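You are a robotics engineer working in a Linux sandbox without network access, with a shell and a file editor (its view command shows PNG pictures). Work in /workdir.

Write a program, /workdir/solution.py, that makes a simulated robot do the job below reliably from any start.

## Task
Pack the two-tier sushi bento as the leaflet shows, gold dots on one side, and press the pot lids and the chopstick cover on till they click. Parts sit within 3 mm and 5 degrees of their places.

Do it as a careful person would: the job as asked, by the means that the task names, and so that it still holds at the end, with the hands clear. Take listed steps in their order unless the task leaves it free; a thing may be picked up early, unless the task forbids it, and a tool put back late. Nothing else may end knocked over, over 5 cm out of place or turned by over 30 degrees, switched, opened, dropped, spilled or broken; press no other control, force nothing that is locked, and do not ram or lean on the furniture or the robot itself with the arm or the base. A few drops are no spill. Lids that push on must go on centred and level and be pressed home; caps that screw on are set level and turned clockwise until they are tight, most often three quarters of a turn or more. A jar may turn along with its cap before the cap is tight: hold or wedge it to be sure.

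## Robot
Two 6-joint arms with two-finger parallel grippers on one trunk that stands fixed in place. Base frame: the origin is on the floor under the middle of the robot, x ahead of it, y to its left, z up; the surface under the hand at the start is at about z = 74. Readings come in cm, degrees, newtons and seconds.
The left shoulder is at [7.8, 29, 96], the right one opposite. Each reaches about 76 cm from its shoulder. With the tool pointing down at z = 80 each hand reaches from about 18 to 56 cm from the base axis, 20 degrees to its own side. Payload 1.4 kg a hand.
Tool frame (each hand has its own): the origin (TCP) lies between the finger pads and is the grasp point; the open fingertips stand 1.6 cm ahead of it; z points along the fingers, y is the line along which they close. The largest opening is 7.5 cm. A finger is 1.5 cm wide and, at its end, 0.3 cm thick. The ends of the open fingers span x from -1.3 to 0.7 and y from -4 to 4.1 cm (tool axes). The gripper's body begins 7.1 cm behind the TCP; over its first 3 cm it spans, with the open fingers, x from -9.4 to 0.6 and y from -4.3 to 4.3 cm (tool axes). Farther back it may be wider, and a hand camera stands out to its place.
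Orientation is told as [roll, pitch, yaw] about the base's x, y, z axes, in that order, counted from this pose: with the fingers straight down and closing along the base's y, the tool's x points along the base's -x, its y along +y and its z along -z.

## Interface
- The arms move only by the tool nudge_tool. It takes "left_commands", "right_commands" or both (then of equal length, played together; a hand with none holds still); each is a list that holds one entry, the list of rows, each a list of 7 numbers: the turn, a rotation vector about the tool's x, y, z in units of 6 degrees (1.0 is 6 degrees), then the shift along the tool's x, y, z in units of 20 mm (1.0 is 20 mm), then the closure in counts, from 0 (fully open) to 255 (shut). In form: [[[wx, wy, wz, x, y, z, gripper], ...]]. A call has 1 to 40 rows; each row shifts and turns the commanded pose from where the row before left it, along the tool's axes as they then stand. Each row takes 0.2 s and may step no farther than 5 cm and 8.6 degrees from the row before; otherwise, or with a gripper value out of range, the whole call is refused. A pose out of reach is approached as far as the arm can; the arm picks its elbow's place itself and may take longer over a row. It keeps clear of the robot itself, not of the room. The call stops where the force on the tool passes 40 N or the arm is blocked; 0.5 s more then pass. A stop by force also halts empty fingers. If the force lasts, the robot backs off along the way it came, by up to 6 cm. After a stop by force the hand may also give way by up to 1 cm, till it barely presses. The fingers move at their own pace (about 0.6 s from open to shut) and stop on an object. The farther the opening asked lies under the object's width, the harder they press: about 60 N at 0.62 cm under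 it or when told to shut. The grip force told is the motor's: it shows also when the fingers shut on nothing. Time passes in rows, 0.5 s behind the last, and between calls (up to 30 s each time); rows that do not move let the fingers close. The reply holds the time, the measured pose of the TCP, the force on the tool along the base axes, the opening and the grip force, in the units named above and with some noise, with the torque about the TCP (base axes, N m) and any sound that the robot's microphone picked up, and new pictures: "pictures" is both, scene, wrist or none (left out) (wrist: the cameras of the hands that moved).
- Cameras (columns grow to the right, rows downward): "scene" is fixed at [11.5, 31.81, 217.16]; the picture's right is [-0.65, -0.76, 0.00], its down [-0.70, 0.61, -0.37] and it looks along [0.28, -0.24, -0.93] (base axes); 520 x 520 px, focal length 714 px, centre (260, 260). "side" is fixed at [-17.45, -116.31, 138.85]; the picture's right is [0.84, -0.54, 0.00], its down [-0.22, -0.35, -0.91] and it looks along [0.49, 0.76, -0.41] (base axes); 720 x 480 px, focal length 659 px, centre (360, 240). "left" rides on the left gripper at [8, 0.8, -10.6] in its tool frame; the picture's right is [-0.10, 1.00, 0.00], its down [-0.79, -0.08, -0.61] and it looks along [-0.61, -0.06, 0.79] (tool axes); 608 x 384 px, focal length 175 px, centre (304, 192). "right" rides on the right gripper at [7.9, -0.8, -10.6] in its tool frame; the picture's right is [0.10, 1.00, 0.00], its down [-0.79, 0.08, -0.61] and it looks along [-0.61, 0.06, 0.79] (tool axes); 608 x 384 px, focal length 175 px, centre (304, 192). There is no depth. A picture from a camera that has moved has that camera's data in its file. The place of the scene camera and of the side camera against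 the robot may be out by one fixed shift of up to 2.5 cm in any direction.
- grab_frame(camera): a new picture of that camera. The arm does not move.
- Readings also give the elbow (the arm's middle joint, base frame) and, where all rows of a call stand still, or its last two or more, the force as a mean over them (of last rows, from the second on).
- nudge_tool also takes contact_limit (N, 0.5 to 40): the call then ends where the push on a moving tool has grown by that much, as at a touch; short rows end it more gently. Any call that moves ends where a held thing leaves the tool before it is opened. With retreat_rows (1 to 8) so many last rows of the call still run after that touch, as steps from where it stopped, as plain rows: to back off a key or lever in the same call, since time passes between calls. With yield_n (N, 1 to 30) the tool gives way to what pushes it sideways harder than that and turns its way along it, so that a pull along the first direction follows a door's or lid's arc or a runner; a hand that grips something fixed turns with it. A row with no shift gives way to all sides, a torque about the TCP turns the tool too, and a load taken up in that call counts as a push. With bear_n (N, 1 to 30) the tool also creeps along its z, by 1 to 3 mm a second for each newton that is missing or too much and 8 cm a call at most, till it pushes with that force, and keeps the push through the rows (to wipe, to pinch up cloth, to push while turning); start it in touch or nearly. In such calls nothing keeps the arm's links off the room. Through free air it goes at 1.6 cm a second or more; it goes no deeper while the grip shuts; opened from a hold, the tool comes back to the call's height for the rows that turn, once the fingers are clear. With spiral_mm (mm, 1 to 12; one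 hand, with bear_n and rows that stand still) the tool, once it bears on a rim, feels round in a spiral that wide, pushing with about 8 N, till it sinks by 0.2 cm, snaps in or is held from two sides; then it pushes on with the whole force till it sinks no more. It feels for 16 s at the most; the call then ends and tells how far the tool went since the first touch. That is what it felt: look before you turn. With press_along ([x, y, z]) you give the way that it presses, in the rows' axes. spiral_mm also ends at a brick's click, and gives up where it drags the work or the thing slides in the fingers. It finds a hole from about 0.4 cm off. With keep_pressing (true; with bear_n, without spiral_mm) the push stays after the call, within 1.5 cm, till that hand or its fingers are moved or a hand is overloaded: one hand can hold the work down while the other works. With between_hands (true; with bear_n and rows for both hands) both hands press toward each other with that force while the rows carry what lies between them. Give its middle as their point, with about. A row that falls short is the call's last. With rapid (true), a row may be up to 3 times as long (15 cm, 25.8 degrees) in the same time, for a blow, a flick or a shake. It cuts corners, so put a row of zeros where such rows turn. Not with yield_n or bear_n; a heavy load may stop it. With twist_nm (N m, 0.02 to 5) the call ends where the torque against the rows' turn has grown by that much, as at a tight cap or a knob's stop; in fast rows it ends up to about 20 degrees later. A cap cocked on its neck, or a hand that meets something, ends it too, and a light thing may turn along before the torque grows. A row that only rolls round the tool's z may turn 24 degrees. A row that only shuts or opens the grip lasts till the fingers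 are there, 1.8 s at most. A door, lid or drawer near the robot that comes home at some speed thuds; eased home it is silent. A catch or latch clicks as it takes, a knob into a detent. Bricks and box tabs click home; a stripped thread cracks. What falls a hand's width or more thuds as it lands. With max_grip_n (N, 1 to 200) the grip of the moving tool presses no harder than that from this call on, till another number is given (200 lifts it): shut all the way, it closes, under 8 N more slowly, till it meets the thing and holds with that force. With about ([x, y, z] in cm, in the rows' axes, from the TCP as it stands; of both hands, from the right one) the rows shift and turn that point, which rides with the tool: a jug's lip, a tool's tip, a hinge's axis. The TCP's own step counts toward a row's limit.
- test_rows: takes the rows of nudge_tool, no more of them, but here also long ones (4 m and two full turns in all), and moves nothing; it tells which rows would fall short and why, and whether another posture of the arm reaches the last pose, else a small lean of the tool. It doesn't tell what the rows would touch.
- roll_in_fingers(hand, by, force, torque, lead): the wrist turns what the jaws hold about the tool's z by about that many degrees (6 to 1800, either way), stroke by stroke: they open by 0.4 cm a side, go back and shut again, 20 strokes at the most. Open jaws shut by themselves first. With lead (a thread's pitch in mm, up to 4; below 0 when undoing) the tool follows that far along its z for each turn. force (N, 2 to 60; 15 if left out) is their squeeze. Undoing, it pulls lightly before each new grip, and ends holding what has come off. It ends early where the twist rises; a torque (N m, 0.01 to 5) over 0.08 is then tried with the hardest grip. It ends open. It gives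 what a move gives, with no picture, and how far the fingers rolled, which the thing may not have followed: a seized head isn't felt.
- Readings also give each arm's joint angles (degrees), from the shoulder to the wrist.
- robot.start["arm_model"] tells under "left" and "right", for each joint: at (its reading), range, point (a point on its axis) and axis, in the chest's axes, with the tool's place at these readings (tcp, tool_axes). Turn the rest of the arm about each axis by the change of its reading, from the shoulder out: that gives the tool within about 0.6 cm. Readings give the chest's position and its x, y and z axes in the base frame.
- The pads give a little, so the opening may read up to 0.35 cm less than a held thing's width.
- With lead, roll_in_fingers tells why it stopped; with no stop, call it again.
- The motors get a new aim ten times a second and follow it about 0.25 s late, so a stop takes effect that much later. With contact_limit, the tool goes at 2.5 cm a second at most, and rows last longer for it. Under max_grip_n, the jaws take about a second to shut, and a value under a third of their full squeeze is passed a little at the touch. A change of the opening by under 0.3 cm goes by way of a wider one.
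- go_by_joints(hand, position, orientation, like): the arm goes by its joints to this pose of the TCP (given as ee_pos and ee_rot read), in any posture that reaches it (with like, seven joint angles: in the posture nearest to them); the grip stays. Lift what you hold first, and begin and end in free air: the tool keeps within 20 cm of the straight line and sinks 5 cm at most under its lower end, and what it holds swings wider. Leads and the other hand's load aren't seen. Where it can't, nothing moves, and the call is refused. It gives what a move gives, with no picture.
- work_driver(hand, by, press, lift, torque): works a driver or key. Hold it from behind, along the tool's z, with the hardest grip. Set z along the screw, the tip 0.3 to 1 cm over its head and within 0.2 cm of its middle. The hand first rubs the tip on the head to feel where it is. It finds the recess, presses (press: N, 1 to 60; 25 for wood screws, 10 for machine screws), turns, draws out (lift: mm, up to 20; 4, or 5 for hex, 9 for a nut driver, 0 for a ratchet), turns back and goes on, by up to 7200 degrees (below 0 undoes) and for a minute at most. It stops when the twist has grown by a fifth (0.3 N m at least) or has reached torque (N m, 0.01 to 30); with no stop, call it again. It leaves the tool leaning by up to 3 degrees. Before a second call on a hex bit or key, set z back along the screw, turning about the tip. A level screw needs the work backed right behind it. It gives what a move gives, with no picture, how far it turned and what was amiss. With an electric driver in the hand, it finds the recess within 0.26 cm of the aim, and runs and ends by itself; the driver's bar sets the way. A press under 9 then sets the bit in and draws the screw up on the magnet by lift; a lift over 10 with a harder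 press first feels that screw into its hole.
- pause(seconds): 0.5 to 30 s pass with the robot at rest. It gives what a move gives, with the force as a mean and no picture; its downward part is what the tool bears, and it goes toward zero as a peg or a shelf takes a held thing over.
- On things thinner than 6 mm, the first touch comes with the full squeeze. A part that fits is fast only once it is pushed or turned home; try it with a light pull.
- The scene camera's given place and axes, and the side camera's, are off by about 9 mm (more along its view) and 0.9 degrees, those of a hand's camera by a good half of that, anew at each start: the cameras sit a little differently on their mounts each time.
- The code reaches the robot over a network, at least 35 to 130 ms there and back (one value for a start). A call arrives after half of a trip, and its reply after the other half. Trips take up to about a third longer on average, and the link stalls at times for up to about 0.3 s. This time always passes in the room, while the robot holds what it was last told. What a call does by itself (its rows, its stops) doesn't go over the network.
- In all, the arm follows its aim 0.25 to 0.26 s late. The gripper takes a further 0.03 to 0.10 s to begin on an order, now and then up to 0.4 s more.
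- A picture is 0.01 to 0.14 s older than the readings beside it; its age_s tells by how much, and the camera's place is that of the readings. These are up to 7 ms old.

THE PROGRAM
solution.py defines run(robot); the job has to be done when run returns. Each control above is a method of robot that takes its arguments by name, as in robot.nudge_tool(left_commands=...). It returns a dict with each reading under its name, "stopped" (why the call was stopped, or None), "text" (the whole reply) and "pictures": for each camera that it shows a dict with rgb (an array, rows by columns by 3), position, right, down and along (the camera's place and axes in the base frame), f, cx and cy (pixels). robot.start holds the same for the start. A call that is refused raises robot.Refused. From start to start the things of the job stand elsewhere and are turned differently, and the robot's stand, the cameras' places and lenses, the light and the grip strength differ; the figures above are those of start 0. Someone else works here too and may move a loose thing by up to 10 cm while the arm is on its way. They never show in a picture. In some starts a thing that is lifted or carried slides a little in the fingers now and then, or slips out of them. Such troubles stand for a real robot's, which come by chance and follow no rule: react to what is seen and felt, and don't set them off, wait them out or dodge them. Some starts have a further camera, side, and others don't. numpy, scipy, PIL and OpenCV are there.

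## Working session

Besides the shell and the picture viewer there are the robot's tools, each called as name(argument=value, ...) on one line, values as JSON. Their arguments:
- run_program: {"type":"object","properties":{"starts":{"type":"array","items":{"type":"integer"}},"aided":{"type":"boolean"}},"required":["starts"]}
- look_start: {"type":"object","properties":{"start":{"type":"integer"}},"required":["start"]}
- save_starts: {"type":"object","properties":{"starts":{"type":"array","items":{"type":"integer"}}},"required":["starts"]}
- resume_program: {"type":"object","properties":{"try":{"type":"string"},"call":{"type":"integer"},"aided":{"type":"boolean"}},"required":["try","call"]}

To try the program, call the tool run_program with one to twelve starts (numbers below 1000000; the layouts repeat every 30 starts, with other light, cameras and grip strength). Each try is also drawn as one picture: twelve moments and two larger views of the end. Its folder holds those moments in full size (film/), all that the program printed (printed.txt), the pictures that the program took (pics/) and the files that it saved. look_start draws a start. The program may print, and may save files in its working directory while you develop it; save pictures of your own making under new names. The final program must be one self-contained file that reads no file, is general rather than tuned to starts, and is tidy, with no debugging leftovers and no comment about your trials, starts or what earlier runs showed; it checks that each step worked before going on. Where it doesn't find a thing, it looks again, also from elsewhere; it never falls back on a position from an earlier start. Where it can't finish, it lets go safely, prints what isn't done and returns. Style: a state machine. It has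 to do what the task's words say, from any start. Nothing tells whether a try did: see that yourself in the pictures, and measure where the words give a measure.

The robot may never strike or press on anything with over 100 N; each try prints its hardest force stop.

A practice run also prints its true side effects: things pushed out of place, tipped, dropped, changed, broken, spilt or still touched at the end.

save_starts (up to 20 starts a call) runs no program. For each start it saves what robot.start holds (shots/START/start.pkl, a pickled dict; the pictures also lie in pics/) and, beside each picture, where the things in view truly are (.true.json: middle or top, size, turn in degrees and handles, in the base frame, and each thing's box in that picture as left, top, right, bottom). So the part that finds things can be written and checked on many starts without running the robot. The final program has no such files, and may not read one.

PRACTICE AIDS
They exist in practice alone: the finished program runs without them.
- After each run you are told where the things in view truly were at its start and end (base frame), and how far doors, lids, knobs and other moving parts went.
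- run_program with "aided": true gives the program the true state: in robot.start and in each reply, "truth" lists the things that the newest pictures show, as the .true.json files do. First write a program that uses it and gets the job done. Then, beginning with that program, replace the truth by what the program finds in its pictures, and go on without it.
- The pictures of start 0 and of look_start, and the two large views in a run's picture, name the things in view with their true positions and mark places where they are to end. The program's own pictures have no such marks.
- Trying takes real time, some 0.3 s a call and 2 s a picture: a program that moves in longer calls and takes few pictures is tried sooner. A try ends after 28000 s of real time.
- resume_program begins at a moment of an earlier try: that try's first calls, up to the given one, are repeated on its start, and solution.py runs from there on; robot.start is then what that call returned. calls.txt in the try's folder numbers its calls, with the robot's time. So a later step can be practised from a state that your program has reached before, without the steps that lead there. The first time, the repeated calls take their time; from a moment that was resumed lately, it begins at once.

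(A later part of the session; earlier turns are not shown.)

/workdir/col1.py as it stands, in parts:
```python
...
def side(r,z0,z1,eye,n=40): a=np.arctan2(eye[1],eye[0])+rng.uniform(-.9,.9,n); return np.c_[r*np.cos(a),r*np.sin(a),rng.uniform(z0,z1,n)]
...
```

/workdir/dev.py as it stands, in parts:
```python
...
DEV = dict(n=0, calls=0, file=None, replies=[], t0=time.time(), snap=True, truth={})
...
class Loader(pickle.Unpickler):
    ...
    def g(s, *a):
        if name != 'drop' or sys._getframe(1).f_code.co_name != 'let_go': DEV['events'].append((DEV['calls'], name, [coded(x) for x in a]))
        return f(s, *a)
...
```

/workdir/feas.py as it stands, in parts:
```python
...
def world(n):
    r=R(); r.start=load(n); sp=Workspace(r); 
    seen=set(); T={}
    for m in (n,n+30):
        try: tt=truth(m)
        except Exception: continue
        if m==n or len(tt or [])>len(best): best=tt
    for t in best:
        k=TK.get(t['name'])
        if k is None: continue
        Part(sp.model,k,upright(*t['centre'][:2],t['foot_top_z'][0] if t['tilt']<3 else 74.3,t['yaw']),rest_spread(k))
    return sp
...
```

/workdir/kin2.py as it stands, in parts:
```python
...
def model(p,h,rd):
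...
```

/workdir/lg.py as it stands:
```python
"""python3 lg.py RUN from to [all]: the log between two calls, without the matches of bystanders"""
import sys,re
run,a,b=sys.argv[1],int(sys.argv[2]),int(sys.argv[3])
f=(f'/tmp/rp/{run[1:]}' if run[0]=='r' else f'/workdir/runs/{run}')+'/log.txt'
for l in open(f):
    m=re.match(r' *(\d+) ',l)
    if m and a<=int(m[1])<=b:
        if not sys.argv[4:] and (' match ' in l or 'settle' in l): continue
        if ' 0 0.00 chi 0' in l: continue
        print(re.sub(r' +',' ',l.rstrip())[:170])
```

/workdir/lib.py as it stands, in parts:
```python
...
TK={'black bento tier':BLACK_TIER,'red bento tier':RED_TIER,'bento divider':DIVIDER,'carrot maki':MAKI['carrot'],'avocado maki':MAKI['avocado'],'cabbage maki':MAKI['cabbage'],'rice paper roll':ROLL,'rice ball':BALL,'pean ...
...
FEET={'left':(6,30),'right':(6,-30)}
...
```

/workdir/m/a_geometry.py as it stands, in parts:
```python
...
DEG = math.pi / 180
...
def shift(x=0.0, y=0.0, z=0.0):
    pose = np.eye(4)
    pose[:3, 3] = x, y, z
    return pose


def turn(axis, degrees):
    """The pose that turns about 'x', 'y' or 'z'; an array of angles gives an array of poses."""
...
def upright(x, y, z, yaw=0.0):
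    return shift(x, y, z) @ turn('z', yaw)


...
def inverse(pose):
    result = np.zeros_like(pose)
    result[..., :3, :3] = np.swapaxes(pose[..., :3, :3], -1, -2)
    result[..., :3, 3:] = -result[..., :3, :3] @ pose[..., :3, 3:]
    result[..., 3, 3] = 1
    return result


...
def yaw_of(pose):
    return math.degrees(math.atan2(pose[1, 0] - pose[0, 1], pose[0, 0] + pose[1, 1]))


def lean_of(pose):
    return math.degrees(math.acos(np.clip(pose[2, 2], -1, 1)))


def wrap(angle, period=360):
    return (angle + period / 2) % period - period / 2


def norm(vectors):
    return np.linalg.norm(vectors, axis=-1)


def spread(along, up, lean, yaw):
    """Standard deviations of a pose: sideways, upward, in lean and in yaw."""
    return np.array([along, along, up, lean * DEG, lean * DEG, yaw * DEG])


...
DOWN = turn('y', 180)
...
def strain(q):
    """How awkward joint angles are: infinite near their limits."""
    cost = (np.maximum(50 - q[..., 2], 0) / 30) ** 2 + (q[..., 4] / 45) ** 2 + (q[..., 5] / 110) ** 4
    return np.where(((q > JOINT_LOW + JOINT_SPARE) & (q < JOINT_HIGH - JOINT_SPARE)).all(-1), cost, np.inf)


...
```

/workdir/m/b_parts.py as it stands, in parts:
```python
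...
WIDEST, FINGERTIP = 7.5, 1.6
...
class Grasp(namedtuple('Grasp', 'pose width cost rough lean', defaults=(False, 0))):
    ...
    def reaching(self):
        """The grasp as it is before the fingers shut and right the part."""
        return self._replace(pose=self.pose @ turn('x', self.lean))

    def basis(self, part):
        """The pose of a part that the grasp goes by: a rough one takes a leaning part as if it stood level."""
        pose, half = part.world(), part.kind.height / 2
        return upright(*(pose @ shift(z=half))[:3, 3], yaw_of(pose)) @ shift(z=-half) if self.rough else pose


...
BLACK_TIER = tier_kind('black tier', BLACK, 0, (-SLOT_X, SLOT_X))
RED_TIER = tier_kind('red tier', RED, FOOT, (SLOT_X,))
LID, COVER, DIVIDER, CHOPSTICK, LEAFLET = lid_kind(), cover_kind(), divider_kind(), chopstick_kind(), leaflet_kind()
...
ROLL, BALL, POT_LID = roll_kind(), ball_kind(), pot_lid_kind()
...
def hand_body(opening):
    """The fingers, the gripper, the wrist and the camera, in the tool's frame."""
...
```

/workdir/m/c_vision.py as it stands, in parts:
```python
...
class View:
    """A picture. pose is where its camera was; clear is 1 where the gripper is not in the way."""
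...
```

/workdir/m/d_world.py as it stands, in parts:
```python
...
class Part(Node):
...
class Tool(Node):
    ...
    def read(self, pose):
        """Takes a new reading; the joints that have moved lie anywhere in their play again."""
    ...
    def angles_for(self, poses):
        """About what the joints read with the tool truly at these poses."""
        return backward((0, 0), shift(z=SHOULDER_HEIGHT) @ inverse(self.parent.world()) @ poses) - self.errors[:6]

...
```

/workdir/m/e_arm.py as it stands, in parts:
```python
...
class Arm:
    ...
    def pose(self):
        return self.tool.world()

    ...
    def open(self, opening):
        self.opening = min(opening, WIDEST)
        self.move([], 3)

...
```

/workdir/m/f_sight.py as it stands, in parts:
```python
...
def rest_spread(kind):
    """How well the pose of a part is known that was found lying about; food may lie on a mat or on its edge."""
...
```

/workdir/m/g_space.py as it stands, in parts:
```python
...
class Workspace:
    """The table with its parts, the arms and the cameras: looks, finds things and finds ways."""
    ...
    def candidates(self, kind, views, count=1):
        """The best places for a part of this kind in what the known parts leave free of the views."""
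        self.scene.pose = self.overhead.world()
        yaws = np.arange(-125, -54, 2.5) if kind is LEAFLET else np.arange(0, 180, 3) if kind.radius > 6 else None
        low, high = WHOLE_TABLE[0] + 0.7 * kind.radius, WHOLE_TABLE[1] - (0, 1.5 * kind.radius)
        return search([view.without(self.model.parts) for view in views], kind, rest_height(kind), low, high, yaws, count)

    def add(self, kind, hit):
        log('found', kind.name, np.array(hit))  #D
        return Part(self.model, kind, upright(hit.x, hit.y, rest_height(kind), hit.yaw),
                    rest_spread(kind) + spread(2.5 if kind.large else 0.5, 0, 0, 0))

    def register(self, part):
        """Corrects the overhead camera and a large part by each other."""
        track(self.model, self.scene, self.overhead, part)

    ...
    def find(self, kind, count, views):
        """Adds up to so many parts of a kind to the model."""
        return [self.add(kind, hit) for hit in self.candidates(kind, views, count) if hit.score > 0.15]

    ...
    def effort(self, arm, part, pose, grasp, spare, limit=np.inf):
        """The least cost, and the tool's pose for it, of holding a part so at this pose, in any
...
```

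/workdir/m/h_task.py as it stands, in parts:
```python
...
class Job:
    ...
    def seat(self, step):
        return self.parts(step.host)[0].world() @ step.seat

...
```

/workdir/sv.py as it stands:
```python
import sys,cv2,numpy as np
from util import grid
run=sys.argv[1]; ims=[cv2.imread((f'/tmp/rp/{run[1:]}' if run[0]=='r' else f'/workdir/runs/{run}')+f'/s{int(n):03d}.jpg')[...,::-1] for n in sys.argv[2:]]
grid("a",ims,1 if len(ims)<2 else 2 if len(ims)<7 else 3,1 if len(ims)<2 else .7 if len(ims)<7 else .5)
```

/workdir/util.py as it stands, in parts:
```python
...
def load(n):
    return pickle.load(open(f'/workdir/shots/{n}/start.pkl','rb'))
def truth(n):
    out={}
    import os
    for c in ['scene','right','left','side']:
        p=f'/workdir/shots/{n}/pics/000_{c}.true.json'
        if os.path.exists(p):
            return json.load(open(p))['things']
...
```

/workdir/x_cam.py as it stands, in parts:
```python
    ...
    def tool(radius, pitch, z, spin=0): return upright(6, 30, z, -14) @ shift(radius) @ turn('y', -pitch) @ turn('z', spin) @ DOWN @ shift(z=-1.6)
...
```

```bash
cd /workdir && for s in 13 15 21; do echo == $s; grep -E "drag |dragged|TROUBLE|TRUTH (cabbage maki|chilli pot)" runs/023_start$s/log.txt | awk '/drag /{p=1;print;next} /dragged/{l=$0; getline t; sub(/.*TRUTH/,"",t); sub(/\(np.*\)\)/,"",l); print l, t}' | tr -s ' ' | cut -c1-130 | head -32; done; grep -n "JOINT_\|def strain" -A0 m/*.py | head; grep -n "def strain" -A12 m/d_world.py m/a_geometry.py
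```

```text
== 13
 501 drag [-18.98 92.78 17.22 4.27 -15.16 -96.66] [ 0.43 -0.3 2.84]
 522 dragged [76.37 5.28 77.4 ] [-0.8, -0.4, 0.2] cabbage maki [ 0.75 -0.54 -0.11] yaw -0.0 lean 0.2/0
 523 dragged [75.79 5.46 77.42] [-2.2, 1.5, 1.2] cabbage maki [ 1.05 -0.64 -0.11] yaw -0.0 lean 0.2/0
 524 dragged [75.32 5.65 77.48] [1.9, -1.0, -1.2] cabbage maki [ 1.15 -0.64 -0.11] yaw -0.0 lean 0.2/0
 525 dragged [74.73 5.85 77.46] [0.2, -0.9, -0.7] cabbage maki [ 1.35 -0.74 -0.11] yaw -0.0 lean 0.2/0
 533 drag [-19.04 95.15 16.87 -1.78 -15.32 -95.46] [ 0.94 -0.91 2.85]
 556 dragged [76.31 5.1 77.28] [-0.1, 0.5, -0.2] cabbage maki [ 0.92 -0.48 -0.18] yaw 0.0 lean 0.4/0
 557 dragged [75.99 5.24 78.7 ] [-4.2, 1.6, 2.2] cabbage maki [ 1.42 -0.68 -0.18] yaw 0.0 lean 0.4/0
 558 dragged [74.88 5.66 77.93] [1.3, -0.4, -0.9] cabbage maki [ 1.42 -0.58 -0.18] yaw 0.0 lean 0.4/0
 559 dragged [74.4 5.77 77.42] [0.5, 0.1, -0.5] cabbage maki [ 1.42 -0.58 -0.18] yaw 0.0 lean 0.4/0
 567 drag [-19.24 91.02 17.6 9.87 -14.47 -97.38] [ 0.96 -0.88 2.85]
 588 dragged [75.67 5.24 77.53] [-0.8, 0.3, 1.3] cabbage maki [ 0.55 -0.36 -0.21] yaw -0.0 lean 0.1/1
 589 dragged [75.25 5.55 77.69] [3.6, -0.8, -1.4] cabbage maki [ 0.85 -0.46 -0.21] yaw -0.0 lean 0.1/0
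 590 dragged [74.55 5.6 77.57] [2.4, -0.3, -0.2] cabbage maki [ 1.05 -0.46 -0.21] yaw -0.0 lean 0.1/0
 591 dragged [74.02 5.75 77.55] [1.8, 0.8, 0.6] cabbage maki [ 1.15 -0.56 -0.21] yaw -0.0 lean 0.1/0
 603 drag [-19.38 91.4 13.15 18.06 -13.94 -98.27] [ 0.93 -0.93 2.84]
 626 dragged [75.16 5.31 77.61] [-0.5, 0.0, 0.3] cabbage maki [ 0.55 -0.23 -0.21] yaw -0.0 lean 0.1/0
 627 dragged [74.74 5.34 77.62] [-2.3, 0.2, 2.2] cabbage maki [ 0.75 -0.33 -0.21] yaw -0.0 lean 0.1/0
 628 dragged [74.26 5.63 77.64] [1.9, -0.2, -0.6] cabbage maki [ 0.85 -0.33 -0.21] yaw -0.0 lean 0.1/0
 629 dragged [73.66 5.84 77.65] [1.1, -1.1, 0.4] cabbage maki [ 1.05 -0.43 -0.21] yaw -0.0 lean 0.1/0
 641 drag [-19.3 90.73 19.27 8.61 -14.49 -97.32] [ 0.55 -0.81 3.07]
 663 dragged [74.81 5.21 77.8 ] [-1.4, 0.4, 0.9] cabbage maki [ 0.65 -0.62 -0.49] yaw -0.0 lean 3.4/0
 664 dragged [74.32 5.29 77.81] [3.8, -0.7, -1.5] cabbage maki [ 0.75 -0.62 -0.49] yaw -0.0 lean 3.4/0
 665 dragged [73.77 5.58 77.69] [1.7, -0.5, -0.9] cabbage maki [ 0.85 -0.72 -0.49] yaw -0.0 lean 3.4/0
 666 dragged [73.24 5.77 77.68] [0.7, 0.5, -0.8] cabbage maki [ 1.05 -0.72 -0.49] yaw -0.0 lean 3.4/0
 674 drag [-19.44 87.36 22.55 12.74 -13.97 -98.3 ] [ 0.33 -0.89 3.09]
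 696 dragged [74.53 5.32 77.72] [-0.8, 0.6, 0.2] cabbage maki [ 0.57 -0.61 -0.55] yaw 0.0 lean 3.5/0
 697 dragged [73.97 5.51 77.73] [-2.2, 0.6, -0.1] cabbage maki [ 0.57 -0.61 -0.55] yaw 0.0 lean 3.5/0
 698 dragged [73.45 5.64 77.72] [1.1, -0.8, -0.1] cabbage maki [ 0.67 -0.61 -0.55] yaw 0.0 lean 3.5/0
 699 dragged [72.86 5.84 77.74] [2.0, 0.4, -0.1] cabbage maki [ 0.87 -0.71 -0.55] yaw 0.0 lean 3.5/0
 711 drag [-19.44 87.31 23.02 12.31 -14.03 -98.34] [ 0.17 -1.03 3.03]
 730 dragged [74.19 5.61 77.72] [-1.2, 0.3, -0.6] cabbage maki [ 0.5 -0.35 -0.55] yaw -0.0 lean 8.0/0
== 15
 930 drag [-16.38 86.44 18.36 18.25 -14.41 -97.56] [ 1.11 -0.68 2.85]
 961 dragged [76.99 9.03 77.59] [0.3, -0.7, 0.9] cabbage maki [ 0.61 0.12 -0.15] yaw -0.0 lean 0.2/0
 962 dragged [76.51 9.23 77.67] [1.6, -0.7, 0.1] cabbage maki [ 0.91 0.02 -0.15] yaw -0.0 lean 0.2/0
 963 dragged [75.91 9.3 77.64] [1.7, -1.3, 0.8] cabbage maki [ 1.11 -0.08 -0.15] yaw -0.0 lean 0.2/0
 964 dragged [75.32 9.57 77.59] [0.6, -1.1, 0.2] cabbage maki [ 1.21 -0.08 -0.15] yaw -0.0 lean 0.2/0
 972 drag [-16.52 86.9 14.36 25.86 -13.72 -98.22] [ 1.11 -0.7 2.84]
 997 dragged [76.29 9.38 77.78] [-0.2, 0.4, 1.0] cabbage maki [ 0.43 0.19 -0.28] yaw 0.0 lean 0.5/0
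 998 dragged [75.81 9.51 77.83] [1.5, -0.4, -0.2] cabbage maki [ 0.53 0.19 -0.28] yaw 0.0 lean 0.5/0
 999 dragged [75.17 9.7 77.79] [1.6, -0.7, 0.1] cabbage maki [ 0.63 0.09 -0.28] yaw 0.0 lean 0.5/0
1000 dragged [74.61 9.82 77.74] [0.9, -0.2, 0.4] cabbage maki [ 0.83 0.09 -0.28] yaw 0.0 lean 0.5/0
1012 drag [-16.55 84.25 19.97 22.96 -13.73 -98.19] [ 1.18 -0.56 2.84]
1039 dragged [75.96 9.37 77.8 ] [0.2, -0.7, 0.0] cabbage maki [ 0.45 0.19 -0.29] yaw -0.0 lean 0.3/0
1040 dragged [75.36 9.39 77.87] [4.0, -1.3, -0.1] cabbage maki [ 0.45 0.19 -0.29] yaw -0.0 lean 0.3/0
1041 dragged [74.79 9.72 77.76] [2.0, -0.5, 1.4] cabbage maki [ 0.65 0.19 -0.29] yaw -0.0 lean 0.3/0
1042 dragged [74.24 9.91 77.73] [0.4, -0.1, -0.1] cabbage maki [ 0.75 0.09 -0.29] yaw -0.0 lean 0.3/0
1055 drag [-16.59 81.87 24.99 20.38 -13.72 -98.15] [ 1.16 -0.59 2.85]
1080 dragged [75.57 9.47 77.76] [-1.4, 0.5, 1.0] cabbage maki [ 0.43 0.31 -0.31] yaw -0.0 lean 0.2/0
1081 dragged [75.11 9.62 77.82] [1.9, -0.6, -0.4] cabbage maki [ 0.53 0.21 -0.31] yaw -0.0 lean 0.2/0
1082 dragged [74.51 9.74 77.81] [4.1, -1.0, -1.0] cabbage maki [ 0.63 0.21 -0.31] yaw -0.0 lean 0.2/0
1083 dragged [73.94 9.95 77.72] [1.4, -0.5, -0.6] cabbage maki [ 0.63 0.21 -0.31] yaw -0.0 lean 0.2/0
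1095 drag [-16.59 80.53 27.79 18.98 -13.73 -98.13] [ 1.18 -0.55 2.85]
1119 dragged [75.29 9.65 77.74] [2.5, -0.7, -0.8] cabbage maki [ 0.34 0.33 -0.3 ] yaw 0.0 lean 0.3/0
1120 dragged [74.87 9.74 77.68] [1.2, -1.6, -1.2] cabbage maki [ 0.44 0.33 -0.3 ] yaw 0.0 lean 0.3/0
1121 dragged [74.29 9.86 77.71] [3.5, -1.4, 0.6] cabbage maki [ 0.64 0.23 -0.3 ] yaw 0.0 lean 0.3/0
1122 dragged [73.66 10.11 77.64] [1.9, -0.9, -0.6] cabbage maki [ 0.74 0.23 -0.3 ] yaw 0.0 lean 0.3/0
== 21
 997 drag [-33.77 93.17 13.11 13.65 -13.18 -98.23] [ 1.45 -1.65 2.45]
1017 dragged [ 67.64 -71.11 76.9 ] [-1.0, 0.8, 1.6] chilli pot [ 0.63 -0.36 -0.01] yaw 0.0 lean 0.0/0
1018 dragged [ 67.24 -70.86 76.97] [0.5, -0.5, 0.0] chilli pot [ 0.83 -0.46 -0.01] yaw 0.0 lean 0.0/0
1019 dragged [ 66.77 -70.54 77. ] [1.5, -1.5, 0.7] chilli pot [ 1.23 -0.66 -0.01] yaw 0.0 lean 0.0/0
1020 dragged [ 66.24 -70.2 77.01] [1.1, -0.9, -0.2] chilli pot [ 1.53 -0.96 -0.01] yaw 0.0 lean 0.0/0
1029 drag [-33.93 88.05 20.1 15.86 -12.57 -99.12] [ 1.35 -1.74 2.45]
1050 dragged [ 66.82 -70.84 77.07] [1.5, -1.0, -0.1] chilli pot [ 0.38 -0.25 -0.02] yaw -0.0 lean 0.1/0
1051 dragged [ 66.59 -70.37 77.01] [-1.1, 0.6, 1.2] chilli pot [ 0.58 -0.45 -0.02] yaw -0.0 lean 0.1/0
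1052 dragged [ 66.07 -70.16 77.1 ] [1.2, -1.3, 0.1] chilli pot [ 0.88 -0.65 -0.02] yaw -0.0 lean 0.1/0
1053 dragged [ 65.57 -69.83 77.09] [1.4, -0.5, 0.3] chilli pot [ 1.28 -0.85 -0.02] yaw -0.0 lean 0.1/0
1062 drag [-34.05 86.8 19.14 22.12 -11.88 -99.96] [ 1.15 -1.87 2.45]
1084 dragged [ 66.15 -70.33 77.05] [-0.1, -0.3, 0.5] chilli pot [ 0.38 -0.36 -0.01] yaw 0.0 lean 0.1/0
1085 dragged [ 65.83 -70.13 77.16] [4.1, -2.0, -1.6] chilli pot [ 0.58 -0.46 -0.01] yaw 0.0 lean 0.1/0
1086 dragged [ 65.36 -69.76 77.11] [1.0, -1.0, 1.1] chilli pot [ 0.98 -0.76 -0.01] yaw 0.0 lean 0.1/0
1087 dragged [ 64.84 -69.47 77.14] [0.8, -0.8, 0.2] chilli pot [ 1.38 -1.06 -0.01] yaw 0.0 lean 0.1/0
m/a_geometry.py:109:JOINT_LOW, JOINT_HIGH = np.array([-110, -60, 9, -72, -86, -117]), np.array([110, 116, 150, 100.5, 86, 117])
m/a_geometry.py:110:JOINT_SPARE = np.array([0, 2, 4, 2, 5, 5])
m/a_geometry.py:111:JOINT_STIFFNESS = np.array([140, 140, 140, 25, 17, 17])  # N cm for each degree
m/a_geometry.py:112:JOINT_FRICTION = np.array([0, 0.4, 0.2, 0.25, 0.15, 0.1])  # degrees by which a moving joint trails
--
m/a_geometry.py:141:    elbow = np.arccos(np.clip(bend, -1, math.cos(JOINT_LOW[2] * DEG)))
--
m/a_geometry.py:147:    return np.clip(q, JOINT_LOW + JOINT_SPARE * [0, 0.5, 0, 0.5, 0.5, 0.5], JOINT_HIGH - JOINT_SPARE / 2)
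--
m/a_geometry.py:150:def strain(q):
m/a_geometry.py:150:def strain(q):
m/a_geometry.py-151-    """How awkward joint angles are: infinite near their limits."""
m/a_geometry.py-152-    cost = (np.maximum(50 - q[..., 2], 0) / 30) ** 2 + (q[..., 4] / 45) ** 2 + (q[..., 5] / 110) ** 4
m/a_geometry.py-153-    return np.where(((q > JOINT_LOW + JOINT_SPARE) & (q < JOINT_HIGH - JOINT_SPARE)).all(-1), cost, np.inf)
m/a_geometry.py-154-
m/a_geometry.py-155-
m/a_geometry.py-156-# --------------------------------------------------------------------------------------- solids
m/a_geometry.py-157-
m/a_geometry.py-158-class Solid:
m/a_geometry.py-159-    """The convex hull of some points."""
m/a_geometry.py-160-
m/a_geometry.py-161-    def __init__(self, points):
m/a_geometry.py-162-        hull = ConvexHull(points)
```

```bash
cd /workdir && python sv.py 023_start1 59 60 >/dev/null; cat m/d_world.py | sed -n 1,110p
```

```text
# ------------------------------------------------------------------------------ the world model

def frame(node):
    return node.world() if node else np.eye(4)


class Node:
    """Something with an uncertain pose in the frame of its parent."""

    def __init__(self, model, parent, pose, sigma):
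        self.model, self.parent, self.pose = model, parent, pose
        self.span = model.add(self, sigma)

    def world(self):
        return frame(self.parent) @ self.pose

    def jacobian(self):
        """The step, in the world's axes, that each unknown of the model gives this node."""
        result = self.parent.jacobian() if self.parent else np.zeros((6, len(self.model.covariance)))
        result[:, self.span] += self.own_jacobian()
        return result

    def own_jacobian(self):
        return adjoint(self.world())

    def correct(self, change):
        self.pose = self.pose @ pose_of(change)

    def put(self, parent, pose, sigma):
        """Forgets what was known, and takes this pose in the world, fixed to this parent."""
        self.parent = parent
        self.pose = inverse(frame(parent)) @ pose
        self.model.forget(self.span, sigma)


class Part(Node):
    def __init__(self, model, kind, pose, sigma):
        super().__init__(model, None, pose, sigma)
        self.kind, self.facing = kind, 0.0
        model.parts.append(self)

    def __str__(self):
        return self.kind.name

    def base(self):
        """The lowest part of the stack that it belongs to."""
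        return self.parent.base() if isinstance(self.parent, Part) else self

    def family(self):
        """The part with all that rides on it."""
        return [self] + [each for part in self.model.parts if part.parent is self for each in part.family()]

    def spin(self, degrees):
        """Turns its own axes about their z."""
        self.pose = self.pose @ turn('z', degrees)
        change, covariance = adjoint(turn('z', -degrees)), self.model.covariance
        covariance[self.span] = change @ covariance[self.span]
        covariance[:, self.span] = covariance[:, self.span] @ change.T


class Tool(Node):
    """A hand's true pose. Its joints are off by a fixed amount, by sag and by their play, yet the
    fingertips are read nearly right in the middle of the arm's range."""

    OFFSET = [0.1, 1, 1, 3.5, 3, 5]
    SAG = [0.4, 0.4, 0.4, 0.4]
    PLAY = [0.3, 0.15, 0.15, 0.2, 0.2, 0.3]

    def __init__(self, model, foot):
        stand = Node(model, None, shift(*foot, SHOULDER_HEIGHT), spread(1.5, 0.7, 0.8, 1.2))
        super().__init__(model, stand, np.eye(4), self.OFFSET + self.SAG + self.PLAY)
        self.foot, self.errors = foot, np.zeros(self.span.stop - self.span.start)
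        self.reading = self.angles = self.twists = None
        self.read(shift(foot[0] + 35, foot[1], TABLE + 6) @ DOWN)
        model.absorb(self, None, Fit(np.zeros(6), np.diag([10.0] * 3 + [0.0] * 3), 0, 0))

    def mixing(self, q):
        """How the errors add up at the joints."""
        forearm, hand = np.sin(np.cumsum(q[1:4])[1:] * DEG)
        levers = [np.sin(q[1] * DEG) + forearm - 1.4, 2 * (forearm - 0.9), 2 * hand, 2 * np.sin(q[4] * DEG)]
        return np.c_[np.eye(6), np.eye(6)[:, 1:5] * levers, np.eye(6)]

    def read(self, pose):
        """Takes a new reading; the joints that have moved lie anywhere in their play again."""
        angles = backward(self.foot, pose)
        travel = np.full(6, 99.0) if self.angles is None else np.abs(angles - self.angles)
        kept = np.exp(-travel / 1.0 - travel.max() / 10)
        self.errors[-6:] *= kept
        self.model.fade(slice(self.span.stop - 6, self.span.stop), kept, self.PLAY)
        self.reading, self.angles = pose, angles
        self.correct(0.0)

    def correct(self, change):
        self.errors += change
        true, twists = forward((0, 0), self.angles + self.mixing(self.angles) @ self.errors)
        lower = shift(z=-SHOULDER_HEIGHT)
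        self.pose = lower @ true @ inverse(forward(self.foot, self.angles)[0]) @ self.reading
        self.twists = adjoint(lower) @ twists @ self.mixing(self.angles) * DEG

    def own_jacobian(self):
        return adjoint(self.parent.world()) @ self.twists

    def angles_for(self, poses):
        """About what the joints read with the tool truly at these poses."""
        return backward((0, 0), shift(z=SHOULDER_HEIGHT) @ inverse(self.parent.world()) @ poses) - self.errors[:6]

    def reading_for(self, pose):
        angles = self.angles_for(pose)
```

View /workdir/v/a.png

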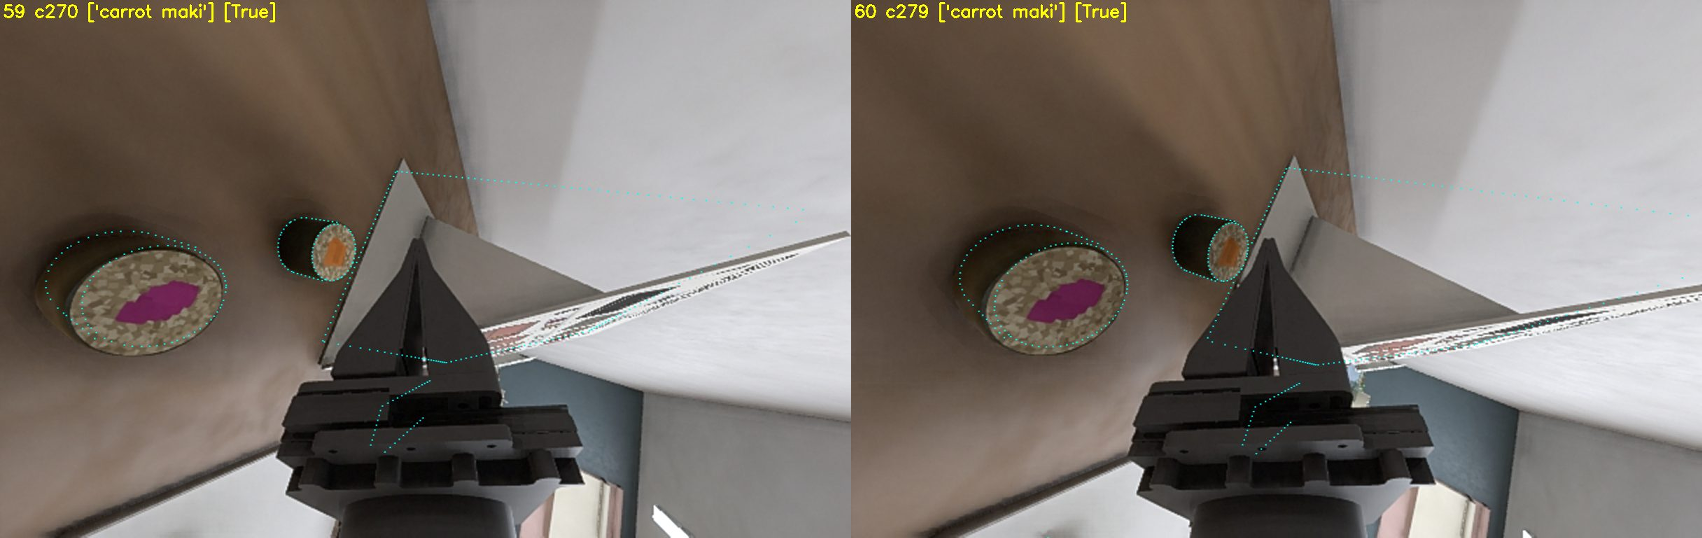

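```bash
cd /workdir && export OMP_NUM_THREADS=1 && ls runs/023_start0/k16[6-9]* runs/023_start15/k15[01]* runs/023_start21/k17[45]* | tr '\n' ' '; cat > ld.py <<'E'
"""load(run, checkpoint) -> job, with the present code"""
import sys,pickle,glob
src=''.join(open(f).read() for f in sorted(glob.glob('/workdir/m/*.py')))+open('/workdir/dev.py').read()
exec(compile(src,'all','exec'))
def log(*a):
    if VERB[0]: print(*a)
VERB=[False]
def snap(*a): pass
DEV['robot']=None
def ld(run,call,state='*'):
    f=sorted(glob.glob(f'/workdir/runs/{run}/k{call:04d}_{state}.pkl'))[0]
    job,name,c=Loader(open(f,'rb')).load(); return job
E
cat > q1.py <<'E'
from ld import *
for run,c in (('023_start0',1663),('023_start21',1743),('023_start15',1510)):
    f=[x for x in sorted(glob.glob(f'runs/{run}/k*_PLAN.pkl'))][-1]; c=int(f.split('/k')[1][:4])
    j=ld(run,c,'PLAN'); sp=j.space; p=j.part; seat=j.seat(j.step)
    print(run,p,p.world()[:3,3],yaw_of(p.world()),lean_of(p.world()),'seat',seat[:3,3],yaw_of(seat))
    for a in sp.arms:
        print(a.side,'pick',min(sp.effort(a,p,g.basis(p),g.reaching(),1.6)[0] for g in p.kind.grasps),'place',min(sp.effort(a,p,seat,g,0.8)[0] for g in p.kind.grasps))
    print([(str(q),np.round(q.world()[:3,3],1).tolist()) for q in sp.model.parts if q is not p and norm(q.world()[:3,3]-p.world()[:3,3])<14])
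E
python q1.py; python lg.py 023_start0 1662 1671 | tail -22
```

```text
runs/023_start0/k1663_CHECK.pkl runs/023_start0/k1665_CHOOSE.pkl runs/023_start0/k1665_LOCATE.pkl runs/023_start0/k1667_PLAN.pkl runs/023_start0/k1670_DRAW_NEARER.pkl runs/023_start0/k1670_RECOVER.pkl runs/023_start0/k1671_CHOOSE.pkl runs/023_start0/k1671_LOCATE.pkl runs/023_start0/k1674_PLAN.pkl runs/023_start0/k1677_DRAW_NEARER.pkl runs/023_start0/k1677_RECOVER.pkl runs/023_start0/k1678_CHOOSE.pkl runs/023_start0/k1678_LOCATE.pkl runs/023_start0/k1681_PLAN.pkl runs/023_start0/k1684_DRAW_NEARER.pkl runs/023_start0/k1684_RECOVER.pkl runs/023_start0/k1685_CHOOSE.pkl runs/023_start0/k1685_LOCATE.pkl runs/023_start0/k1688_PLAN.pkl runs/023_start0/k1691_DRAW_NEARER.pkl runs/023_start0/k1691_RECOVER.pkl runs/023_start0/k1692_CHOOSE.pkl runs/023_start0/k1692_LOCATE.pkl runs/023_start0/k1695_PLAN.pkl runs/023_start0/k1698_DRAW_NEARER.pkl runs/023_start0/k1698_FINISH.pkl runs/023_start15/k1505_RELEASE.pkl runs/023_start15/k1510_CHECK.pkl runs/023_start15/k1512_CHOOSE.pkl runs/023_start15/k1512_LOCATE.pkl runs/023_start15/k1514_PLAN.pkl runs/023_start15/k1517_DRAW_NEARER.pkl runs/023_start15/k1517_RECOVER.pkl runs/023_start15/k1518_CHOOSE.pkl runs/023_start15/k1518_LOCATE.pkl runs/023_start21/k1743_CHECK.pkl runs/023_start21/k1745_CHOOSE.pkl runs/023_start21/k1745_LOCATE.pkl runs/023_start21/k1747_PLAN.pkl runs/023_start21/k1750_DRAW_NEARER.pkl runs/023_start21/k1750_RECOVER.pkl runs/023_start21/k1751_CHOOSE.pkl runs/023_start21/k1751_LOCATE.pkl runs/023_start21/k1754_PLAN.pkl runs/023_start21/k1757_DRAW_NEARER.pkl runs/023_start21/k1757_RECOVER.pkl runs/023_start21/k1758_CHOOSE.pkl runs/023_start21/k1758_LOCATE.pkl 023_start0 chopstick cover [ 63.62 -10.02  73.97] 84.7061298147812 0.3886769725003692 seat [50.67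 -9.5  82.87] -86.03271791814846
right pick inf place 0.5765211847081007
left pick inf place 1.2360985314294393
[('black tier', [50.7, -9.6, 74.1]), ('red tier', [50.6, -9.6, 77.7]), ('divider', [50.4, -6.0, 74.5]), ('divider', [50.5, -13.2, 74.6]), ('divider', [51.2, -12.7, 78.7]), ('carrot maki', [52.9, -3.1, 74.4]), ('avocado maki', [53.4, -9.3, 74.4]), ('cabbage maki', [54.1, -15.8, 74.4]), ('chilli pot', [53.9, -15.9, 78.6]), ('pot lid', [53.8, -16.0, 80.1])]
023_start21 chopstick cover [ 59.87 -25.53  73.94] 86.71295638608825 0.08696882485308424 seat [ 47.21 -23.57  82.86] -94.88489324301386
right pick inf place 0.33781233523218335
left pick inf place 2.0330180811221403
[('black tier', [47.1, -23.4, 74.0]), ('red tier', [47.2, -23.5, 77.7]), ('divider', [46.8, -26.7, 74.5]), ('divider', [47.4, -20.3, 74.5]), ('divider', [47.0, -26.7, 78.7]), ('carrot maki', [50.4, -17.3, 74.4]), ('avocado maki', [49.9, -23.8, 74.4]), ('cabbage maki', [49.5, -30.1, 74.4]), ('chilli pot', [49.4, -30.3, 78.6]), ('pot lid', [49.5, -30.4, 80.2]), ('rice ball', [47.1, -22.8, 78.7])]
023_start15 pot lid [ 74.46 -57.08  74.  ] 0.9208446485806336 0.012233994149699903 seat [ 49.58 -27.62  80.27] 94.77346416649613
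right pick inf place 0.3112862489008326
left pick inf place inf
[]
1665 ends 0 0.0 1.27 2.13 1.46/2.25
1665 snap 300 ['lid', 'chopstick'] [True, True]
1665 TRUTH lid [ 0. -0.17 0.11] yaw 0.0 lean 0.1/0
1665 CHECK chopstick [-0.13 0.01 0.04 2.24 -0.23 -0.27]
1665 flat [-0.12 0.01] 0.12 0.1
1665 TRUTH lid [-0. -0.17 0.11] yaw 0.0 lean 0.1/0
1665 STATE CHOOSE 20 chopstick real 2059
1665 STATE LOCATE 20 chopstick cover real 2059
1665 route 0.3 0 0
1666 swing right 11 [19.83 63.12 14.58 78. -0.39 0.24] lead [-0.23 -0.26 -0.35]
1667 snap 301 ['chopstick cover'] [True]
1667 STATE PLAN 20 chopstick cover real 2062
1667 route 0.3 0 0
1668 swing right 39 [-84.27 -19.98 105.39 84.08 0.42 -0.43] lead [-0.41 0.2 0.18]
1668 route 0.3 0 0
1669 swing left 21 [-84.69 -20.15 104.86 85.58 -0. -0.01] lead [-0.08 -0.21 -0.1 ]
1670 STATE DRAW_NEARER 20 chopstick cover real 2068
1670 TROUBLE the chopstick cover is out of reach
1670 STATE RECOVER 20 chopstick cover real 2068
1671 STATE CHOOSE 20 chopstick cover real 2068
1671 STATE LOCATE 20 chopstick cover real 2068
1671 route 0.3 0 0
```

```bash
cd /workdir && export OMP_NUM_THREADS=1 && cat > q2.py <<'E'
from lib import *
import sys
out={}
for n in map(int,sys.argv[1:]):
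    class R: pass
    r=R(); r.start=load(n); sp=Workspace(r)
    pic=r.start['pictures']['scene']; sp.scene=View(pic,sp.overhead_gain,sp.overhead.world())
    for t in truth(n):
        k=TK.get(t['name'])
        if k and k.large: Part(sp.model,k,upright(*t['centre'][:2],t['foot_top_z'][0],t['yaw']),spread(.05,.02,.1,.3))
    for p in list(sp.model.parts): sp.register(p)
    sp.find(LEAFLET,1,[sp.scene])
    res={}
    for k,c in ((COVER,1),(POT_LID,2),(CHOPSTICK,2)):
        hs=sp.candidates(k,[sp.scene],c); res[k.name]=[tuple(map(float,h)) for h in hs]
        for h in hs: sp.add(k,h)
    res['leaflet']=[p.world() for p in sp.model.parts if p.kind is LEAFLET]
    pickle.dump(res,open(f'/tmp/lay{n}.pkl','wb'))
    print(n,' | '.join(' '.join('%.2f (%.0f,%.0f,%.0f d%.0f)'%(*h,min(math.dist(h[1:3],f) for f in FEET.values())) for h in res[k]) for k in ('chopstick cover','pot lid','chopstick')),flush=True)
E
(timeout 570 python q2.py $(seq 0 14) > f1.txt 2>&1 & timeout 570 python q2.py $(seq 15 29) > f2.txt 2>&1; wait); cat f1.txt f2.txt
```

```text
0 0.88 (64,-10,84 d61) | 0.95 (44,-49,0 d42) 0.95 (42,-60,0 d47) | 0.73 (38,-7,90 d39) 0.66 (34,-7,87 d36)
1 0.90 (66,-21,96 d60) | 0.95 (55,-65,0 d60) 0.95 (63,-61,0 d65) | 0.79 (40,-21,96 d35) 0.71 (37,-23,96 d32)
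2 0.92 (67,-24,90 d61) | 0.95 (50,-68,0 d58) 0.87 (43,-66,0 d52) | 0.80 (42,-20,90 d37) 0.73 (38,-20,90 d33)
3 0.92 (62,-20,87 d57) | 0.95 (38,-65,0 d47) 0.95 (62,-69,0 d68) | 0.62 (32,-20,87 d28) 0.61 (36,-20,90 d32)
4 0.94 (61,-14,87 d57) | 0.94 (45,-54,0 d46) 0.94 (46,-65,0 d54) | 0.70 (31,-15,99 d29) 0.63 (38,-20,3 d33)
5 0.73 (58,-26,96 d52) | 0.73 (44,-73,0 d57) 0.72 (37,-71,0 d51) | 0.64 (31,-31,84 d25) 0.59 (28,-29,84 d22)
6 0.87 (60,-20,90 d55) | 0.95 (39,-60,0 d45) 0.95 (48,-68,0 d57) | 0.79 (27,-20,90 d24) 0.67 (24,-20,90 d20)
7 0.91 (64,-12,81 d61) | 0.95 (49,-63,0 d54) 0.95 (35,-56,0 d39) | 0.71 (30,-16,87 d28) 0.62 (34,-15,87 d31)
8 0.90 (59,-11,105 d57) | 0.95 (44,-59,0 d48) 0.56 (28,6,0 d32) | 0.77 (28,-10,90 d30) 0.73 (25,-10,90 d27)
9 0.91 (61,-29,87 d55) | 0.95 (50,-70,0 d60) 0.95 (62,-77,0 d73) | 0.61 (33,-32,93 d27) 0.57 (29,-32,90 d23)
10 0.89 (58,-26,111 d52) | 0.90 (39,-68,0 d50) 0.55 (29,-6,0 d33) | 0.74 (29,-25,102 d24) 0.51 (27,-25,105 d21)
11 0.44 (54,-11,42 d52) | 0.77 (48,-53,0 d48) 0.56 (29,-23,0 d24) | 0.79 (31,-9,87 d33) 0.76 (27,-9,87 d30)
12 0.51 (54,-13,90 d51) | 0.79 (32,-60,0 d40) 0.71 (61,-58,0 d62) | 0.67 (25,-17,87 d23) 0.52 (23,-19,87 d20)
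13 0.90 (61,-27,93 d55) | 0.95 (57,-77,0 d69) 0.93 (40,-65,0 d49) | 0.70 (35,-27,78 d29) 0.65 (31,-27,78 d26)
14 0.91 (58,-25,93 d53) | 0.76 (48,-70,0 d58) 0.74 (59,-69,0 d65) | 0.35 (53,-9,0 d52) 0.33 (33,10,90 d34)
15 0.93 (60,-21,96 d55) | 0.95 (74,-57,0 d73) 0.94 (37,-65,0 d47) | 0.54 (55,-21,93 d50) 0.53 (36,-16,168 d33)
16 0.87 (67,-18,99 d62) | 0.94 (37,-67,0 d49) 0.94 (64,-60,0 d65) | 0.48 (31,-7,90 d34) 0.42 (42,-25,3 d36)
17 0.90 (63,-31,102 d57) | 0.95 (53,-53,0 d52) 0.93 (49,-68,0 d57) | 0.73 (35,-29,78 d29) 0.61 (31,-29,78 d25)
18 0.93 (67,-17,90 d62) | 0.96 (59,-64,0 d63) 0.94 (68,-61,0 d70) | 0.69 (41,-12,108 d39) 0.65 (38,-13,108 d36)
19 0.89 (51,-22,90 d45) | 0.95 (29,-66,0 d43) 0.93 (20,-63,0 d36) | 0.60 (24,-27,87 d19) 0.45 (28,-23,0 d23)
20 0.73 (58,-28,84 d52) | 0.94 (58,-72,0 d67) 0.49 (26,-1,0 d36) | 0.75 (29,-25,81 d24) 0.66 (26,-24,81 d21)
21 0.83 (60,-25,87 d54) | 0.94 (55,-66,0 d61) 0.94 (46,-73,0 d59) | 0.72 (35,-27,78 d29) 0.64 (31,-25,78 d26)
22 0.90 (57,-10,114 d55) | 0.51 (52,-54,0 d52) 0.50 (48,-61,0 d52) | 0.83 (28,-11,90 d29) 0.74 (25,-11,90 d27)
23 0.90 (56,-10,90 d54) | 0.88 (35,-53,0 d37) 0.86 (44,-52,0 d44) | 0.71 (61,-32,90 d55) 0.49 (33,27,90 d27)
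24 0.91 (62,-34,66 d56) | 0.95 (46,-81,0 d65) 0.94 (33,-78,0 d55) | 0.48 (29,-36,81 d24) 0.44 (40,-46,21 d38)
25 0.54 (62,-15,84 d58) | 0.76 (28,-44,0 d26) 0.73 (42,-57,0 d45) | 0.56 (36,-9,75 d37) 0.54 (32,-11,75 d32)
26 0.89 (62,-36,93 d57) | 0.95 (41,-73,0 d55) 0.94 (50,-79,0 d66) | 0.65 (30,-27,84 d24) 0.62 (33,-28,84 d27)
27 0.06 (26,-76,108 d50) | 0.80 (25,-58,0 d34) 0.78 (32,-59,0 d39) | 0.62 (26,-13,81 d27) 0.59 (22,-15,81 d22)
28 0.91 (64,-10,84 d61) | 0.95 (43,-50,0 d42) 0.94 (56,-52,0 d55) | 0.80 (36,-10,72 d36) 0.70 (33,-9,72 d34)
29 0.91 (62,-19,78 d58) | 0.94 (47,-57,0 d49) 0.94 (63,-66,0 d68) | 0.48 (39,-27,0 d33) 0.48 (67,-1,6 d68)
```

```bash
cd /workdir && export OMP_NUM_THREADS=1 && cat > q3.py <<'E'
from feas import *
import sys
for n in map(int,sys.argv[1:]):
    sp=world(n); P=sp.model.parts; get=lambda k:[p for p in P if p.kind is k]
    res=pickle.load(open(f'/tmp/lay{n}.pkl','rb')); h=res['chopstick cover'][0]
    if h[0]<.5: continue
    c=Part(sp.model,COVER,upright(h[1],h[2],74,h[3]),rest_spread(COVER))
    for L in res['leaflet']: Part(sp.model,LEAFLET,L,rest_spread(LEAFLET))
    B=get(BLACK_TIER)[0].world()
    def pick():
        best=(np.inf,None,None)
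        for a in sp.arms:
            for g in COVER.grasps:
                if g.cost<best[0]:
                    e=g.cost+sp.effort(a,c,g.basis(c),g.reaching(),1.6,best[0]-g.cost)[0]
                    if e<best[0]: best=(e,a.side[0],g)
        return '%.1f %s %s'%(best[0],best[1],best[2] and (np.round(best[2].pose[0,3],0),round(lean_of(best[2].pose@DOWN)),best[2].lean))
    a=pick()
    if get(RED_TIER): get(RED_TIER)[0].pose=B@shift(z=3.6)
    if get(LID): get(LID)[0].pose=B@shift(z=7.8)
    rel=inverse(B)@c.world()
    print(n,'d%.0f'%min(math.dist(h[1:3],f) for f in FEET.values()),'rel %.1f %.1f %.0f'%(rel[0,3],rel[1,3],wrap(yaw_of(rel),180)),'leaflet %.0f'%(inverse(res['leaflet'][0])@c.world())[1,3],'| early',a,'| late',pick(),flush=True)
E
python q3.py $(seq 0 29) | sed 's/np.float64//g'
```

```text
0 d61 rel 1.5 13.0 -11 leaflet -18 | early inf None None | late inf None None
1 d60 rel 2.0 13.1 3 leaflet -13 | early inf None None | late inf None None
2 d61 rel -0.7 13.6 0 leaflet -17 | early inf None None | late inf None None
3 d57 rel -2.2 12.8 2 leaflet -17 | early 11.7 r ((6.0), 5, -7) | late inf None None
4 d57 rel -1.6 14.2 -1 leaflet -18 | early 11.6 r ((6.0), 5, -7) | late 11.6 r ((6.0), 5, -7)
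5 d52 rel 0.2 15.2 7 leaflet -13 | early 1.3 r ((-0.0), 5, 0) | late 1.3 r ((-0.0), 5, 0)
6 d55 rel 6.5 17.1 -6 leaflet -14 | early 8.3 r ((-0.0), 5, -7) | late 8.3 r ((-0.0), 5, -7)
7 d61 rel -5.4 18.0 -8 leaflet -16 | early inf None None | late inf None None
8 d57 rel 0.4 17.0 13 leaflet -16 | early 4.7 l ((-2.0), 50, 0) | late 4.7 l ((-2.0), 50, 0)
9 d55 rel 0.2 14.4 0 leaflet -15 | early 8.3 r ((-0.0), 5, -7) | late 8.3 r ((-0.0), 5, -7)
10 d52 rel 0.6 15.5 21 leaflet -17 | early 0.8 r ((-0.0), 15, 0) | late 0.8 r ((-0.0), 15, 0)
12 d51 rel -4.1 14.7 0 leaflet -17 | early 0.4 r ((-0.0), 15, 0) | late 0.4 r ((-0.0), 15, 0)
13 d55 rel -1.0 13.7 7 leaflet -19 | early 8.3 r ((-0.0), 5, -7) | late 9.7 r ((2.0), 5, -7)
14 d53 rel 0.8 14.4 -1 leaflet -17 | early 1.6 r ((-0.0), 5, 0) | late 1.6 r ((-0.0), 5, 0)
15 d55 rel 1.0 14.1 2 leaflet -17 | early 8.2 r ((-0.0), 5, -7) | late 8.2 r ((-0.0), 5, -7)
16 d62 rel -1.0 15.7 7 leaflet -20 | early inf None None | late inf None None
17 d57 rel -1.3 15.5 16 leaflet -16 | early 11.7 r ((6.0), 5, 7) | late inf None None
18 d62 rel 2.9 12.5 1 leaflet -15 | early inf None None | late inf None None
19 d45 rel -2.0 13.6 0 leaflet -19 | early 0.3 r ((-0.0), 5, 0) | late 0.3 r ((-0.0), 5, 0)
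20 d52 rel 3.9 17.0 -8 leaflet -17 | early 1.0 r ((-0.0), 15, 0) | late 1.0 r ((-0.0), 15, 0)
21 d54 rel 0.3 12.9 2 leaflet -16 | early 7.2 r ((6.0), 46, 0) | late 9.1 r ((6.0), 46, 0)Traceback (most recent call last):
  File "/workdir/q3.py", line 22, in <module>
    print(n,'d%.0f'%min(math.dist(h[1:3],f) for f in FEET.values()),'rel %.1f %.1f %.0f'%(rel[0,3],rel[1,3],wrap(yaw_of(rel),180)),'leaflet %.0f'%(inverse(res['leaflet'][0])@c.world())[1,3],'| early',a,'| late',pick(),flush=True)
                                                                                                                                                           ~~~~~~~~~~~~~~^^^
IndexError: list index out of range
```

```bash
cd /workdir && export OMP_NUM_THREADS=1 && cat > q3.py <<'E'
from feas import *
import sys
def fam(leans,yaws):
    G=[]
    for x in (0,-3,3,-6,6):
      for pitch in (15,25,33,40,46):
        for lean in leans:
          for yaw in yaws:
            T=upright(x,0,0.4,yaw)@turn('x',lean)@turn('y',-pitch)@DOWN@shift(z=-FINGERTIP)
            T=shift(z=4.7/2*abs(T[2,1])+0.6*math.sin(pitch*DEG)*0.5)@T
            G.append((x,pitch,lean,yaw,T))
    return G
for n in map(int,sys.argv[1:]):
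    sp=world(n); P=sp.model.parts; get=lambda k:[p for p in P if p.kind is k]
    res=pickle.load(open(f'/tmp/lay{n}.pkl','rb')); h=res['chopstick cover'][0]
    if h[0]<.5 or not res['leaflet']: continue
    c=Part(sp.model,COVER,upright(h[1],h[2],74,h[3]),rest_spread(COVER))
    for L in res['leaflet']: Part(sp.model,LEAFLET,L,rest_spread(LEAFLET))
    B=get(BLACK_TIER)[0].world()
    def pick():
      out=''
      for leans,yaws in (((0,),(0,)),((0,-8,8),(0,)),((0,),(0,-15,15)),((0,-8,8),(0,-15,15))):
        G=fam(leans,yaws); best=(-99,None)
        T=np.array([g[-1] for g in G]); T=np.concatenate([c.world()@T,c.world()@turn('z',180)@T])
        for a in sp.arms:
            q=a.tool.angles_for(T); q2=a.tool.angles_for(shift(z=3)@T); ok=np.isfinite(strain(q)+strain(q2))
            for k in np.argsort(-q[:,2]):
                if ok[k] and q[k,2]>best[0]:
                    gaps,above=sp.gaps(hand_body(6.8),T[k],.6,(c,))
                    if gaps.min()>.3 and above>-.1: best=(q[k,2],a.side[0]+str(G[k%len(G)][:4]).replace(' ','')); break
        out+=' %.0f%s'%best if best[1] else ' -'
      return out
    a=pick()
    if get(RED_TIER): get(RED_TIER)[0].pose=B@shift(z=3.6)
    if get(LID): get(LID)[0].pose=B@shift(z=7.8)
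    print(n,'d%.0f'%min(math.dist(h[1:3],f) for f in FEET.values()),'early',a,'| late',pick(),flush=True)
E
python q3.py 0 1 2 3 4 6 7 9 13 16 17 18 21 23 24 25 26 28 29
```

```text
0 d61 early  - - - - | late  - - - -
1 d60 early  - - - - | late  - - - -
2 d61 early  - - - - | late  - - - -
3 d57 early  - 30r(-3,33,-8,0) 24r(-3,33,0,-15) 31r(-6,15,-8,-15) | late  - - - -
4 d57 early  - 40r(-3,46,-8,0) 47r(-6,46,0,-15) 58r(-6,40,-8,-15) | late  - - - -
6 d55 early  - 40r(6,46,-8,0) 47r(6,46,0,-15) 61r(3,46,-8,-15) | late  - 40r(6,46,-8,0) 47r(6,46,0,-15) 61r(3,46,-8,-15)
7 d61 early  - 28r(0,46,-8,0) 35r(0,46,0,-15) 50r(0,46,-8,-15) | late  - 35r(-6,46,-8,0) 42r(-6,46,0,-15) 57r(-6,46,-8,-15)
9 d55 early  - 33r(6,33,-8,0) 40r(6,46,0,-15) 55r(3,46,-8,-15) | late  - 33r(6,33,-8,0) - 33r(6,33,-8,0)
13 d55 early  - 31r(6,25,-8,0) 31r(6,40,0,-15) 48r(6,33,8,15) | late  - - - -
16 d62 early  - - - - | late  - - - -
17 d57 early  - 32r(3,46,8,0) 40r(0,46,0,15) 56r(0,46,8,15) | late  - 32r(3,46,8,0) - 32r(3,46,8,0)
18 d62 early  - - - - | late  - - - -
21 d54 early  - 44r(3,33,-8,0) 40r(3,33,0,-15) 52r(-6,25,-8,-15) | late  - - - -
23 d54 early  41r(6,46,0,0) 57r(6,46,-8,0) 53r(0,33,0,-15) 58r(6,33,-8,-15) | late  27r(6,33,0,0) 44l(-6,46,8,0) 47l(-6,46,0,15) 47l(-6,46,0,15)
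24 d56 early  31r(0,46,0,0) 50r(3,46,-8,0) 50r(0,40,0,-15) 58r(0,33,-8,-15) | late  25r(6,46,0,0) 47r(6,46,-8,0) 25r(6,46,0,0) 47r(6,46,-8,0)
25 d58 early  - 38r(-6,33,-8,0) 47r(-6,46,0,-15) 61r(-6,46,-8,-15) | late  - 40r(-3,46,-8,0) 47r(-6,46,0,-15) 61r(-6,46,-8,-15)
26 d57 early  - 24r(3,40,8,0) 35r(3,46,0,15) 49r(3,40,8,15) | late  - - - -
28 d61 early  - 26r(-6,46,-8,0) 35r(-6,46,0,-15) 52r(-6,46,-8,-15) | late  - 26r(-6,46,-8,0) - 26r(-6,46,-8,0)
29 d58 early  25r(-6,46,0,0) 47r(-3,46,-8,0) 48r(-6,40,0,-15) 54r(-3,33,-8,-15) | late  22r(0,46,0,0) 38r(6,46,-8,0) 22r(0,46,0,0) 38r(6,46,-8,0)
```

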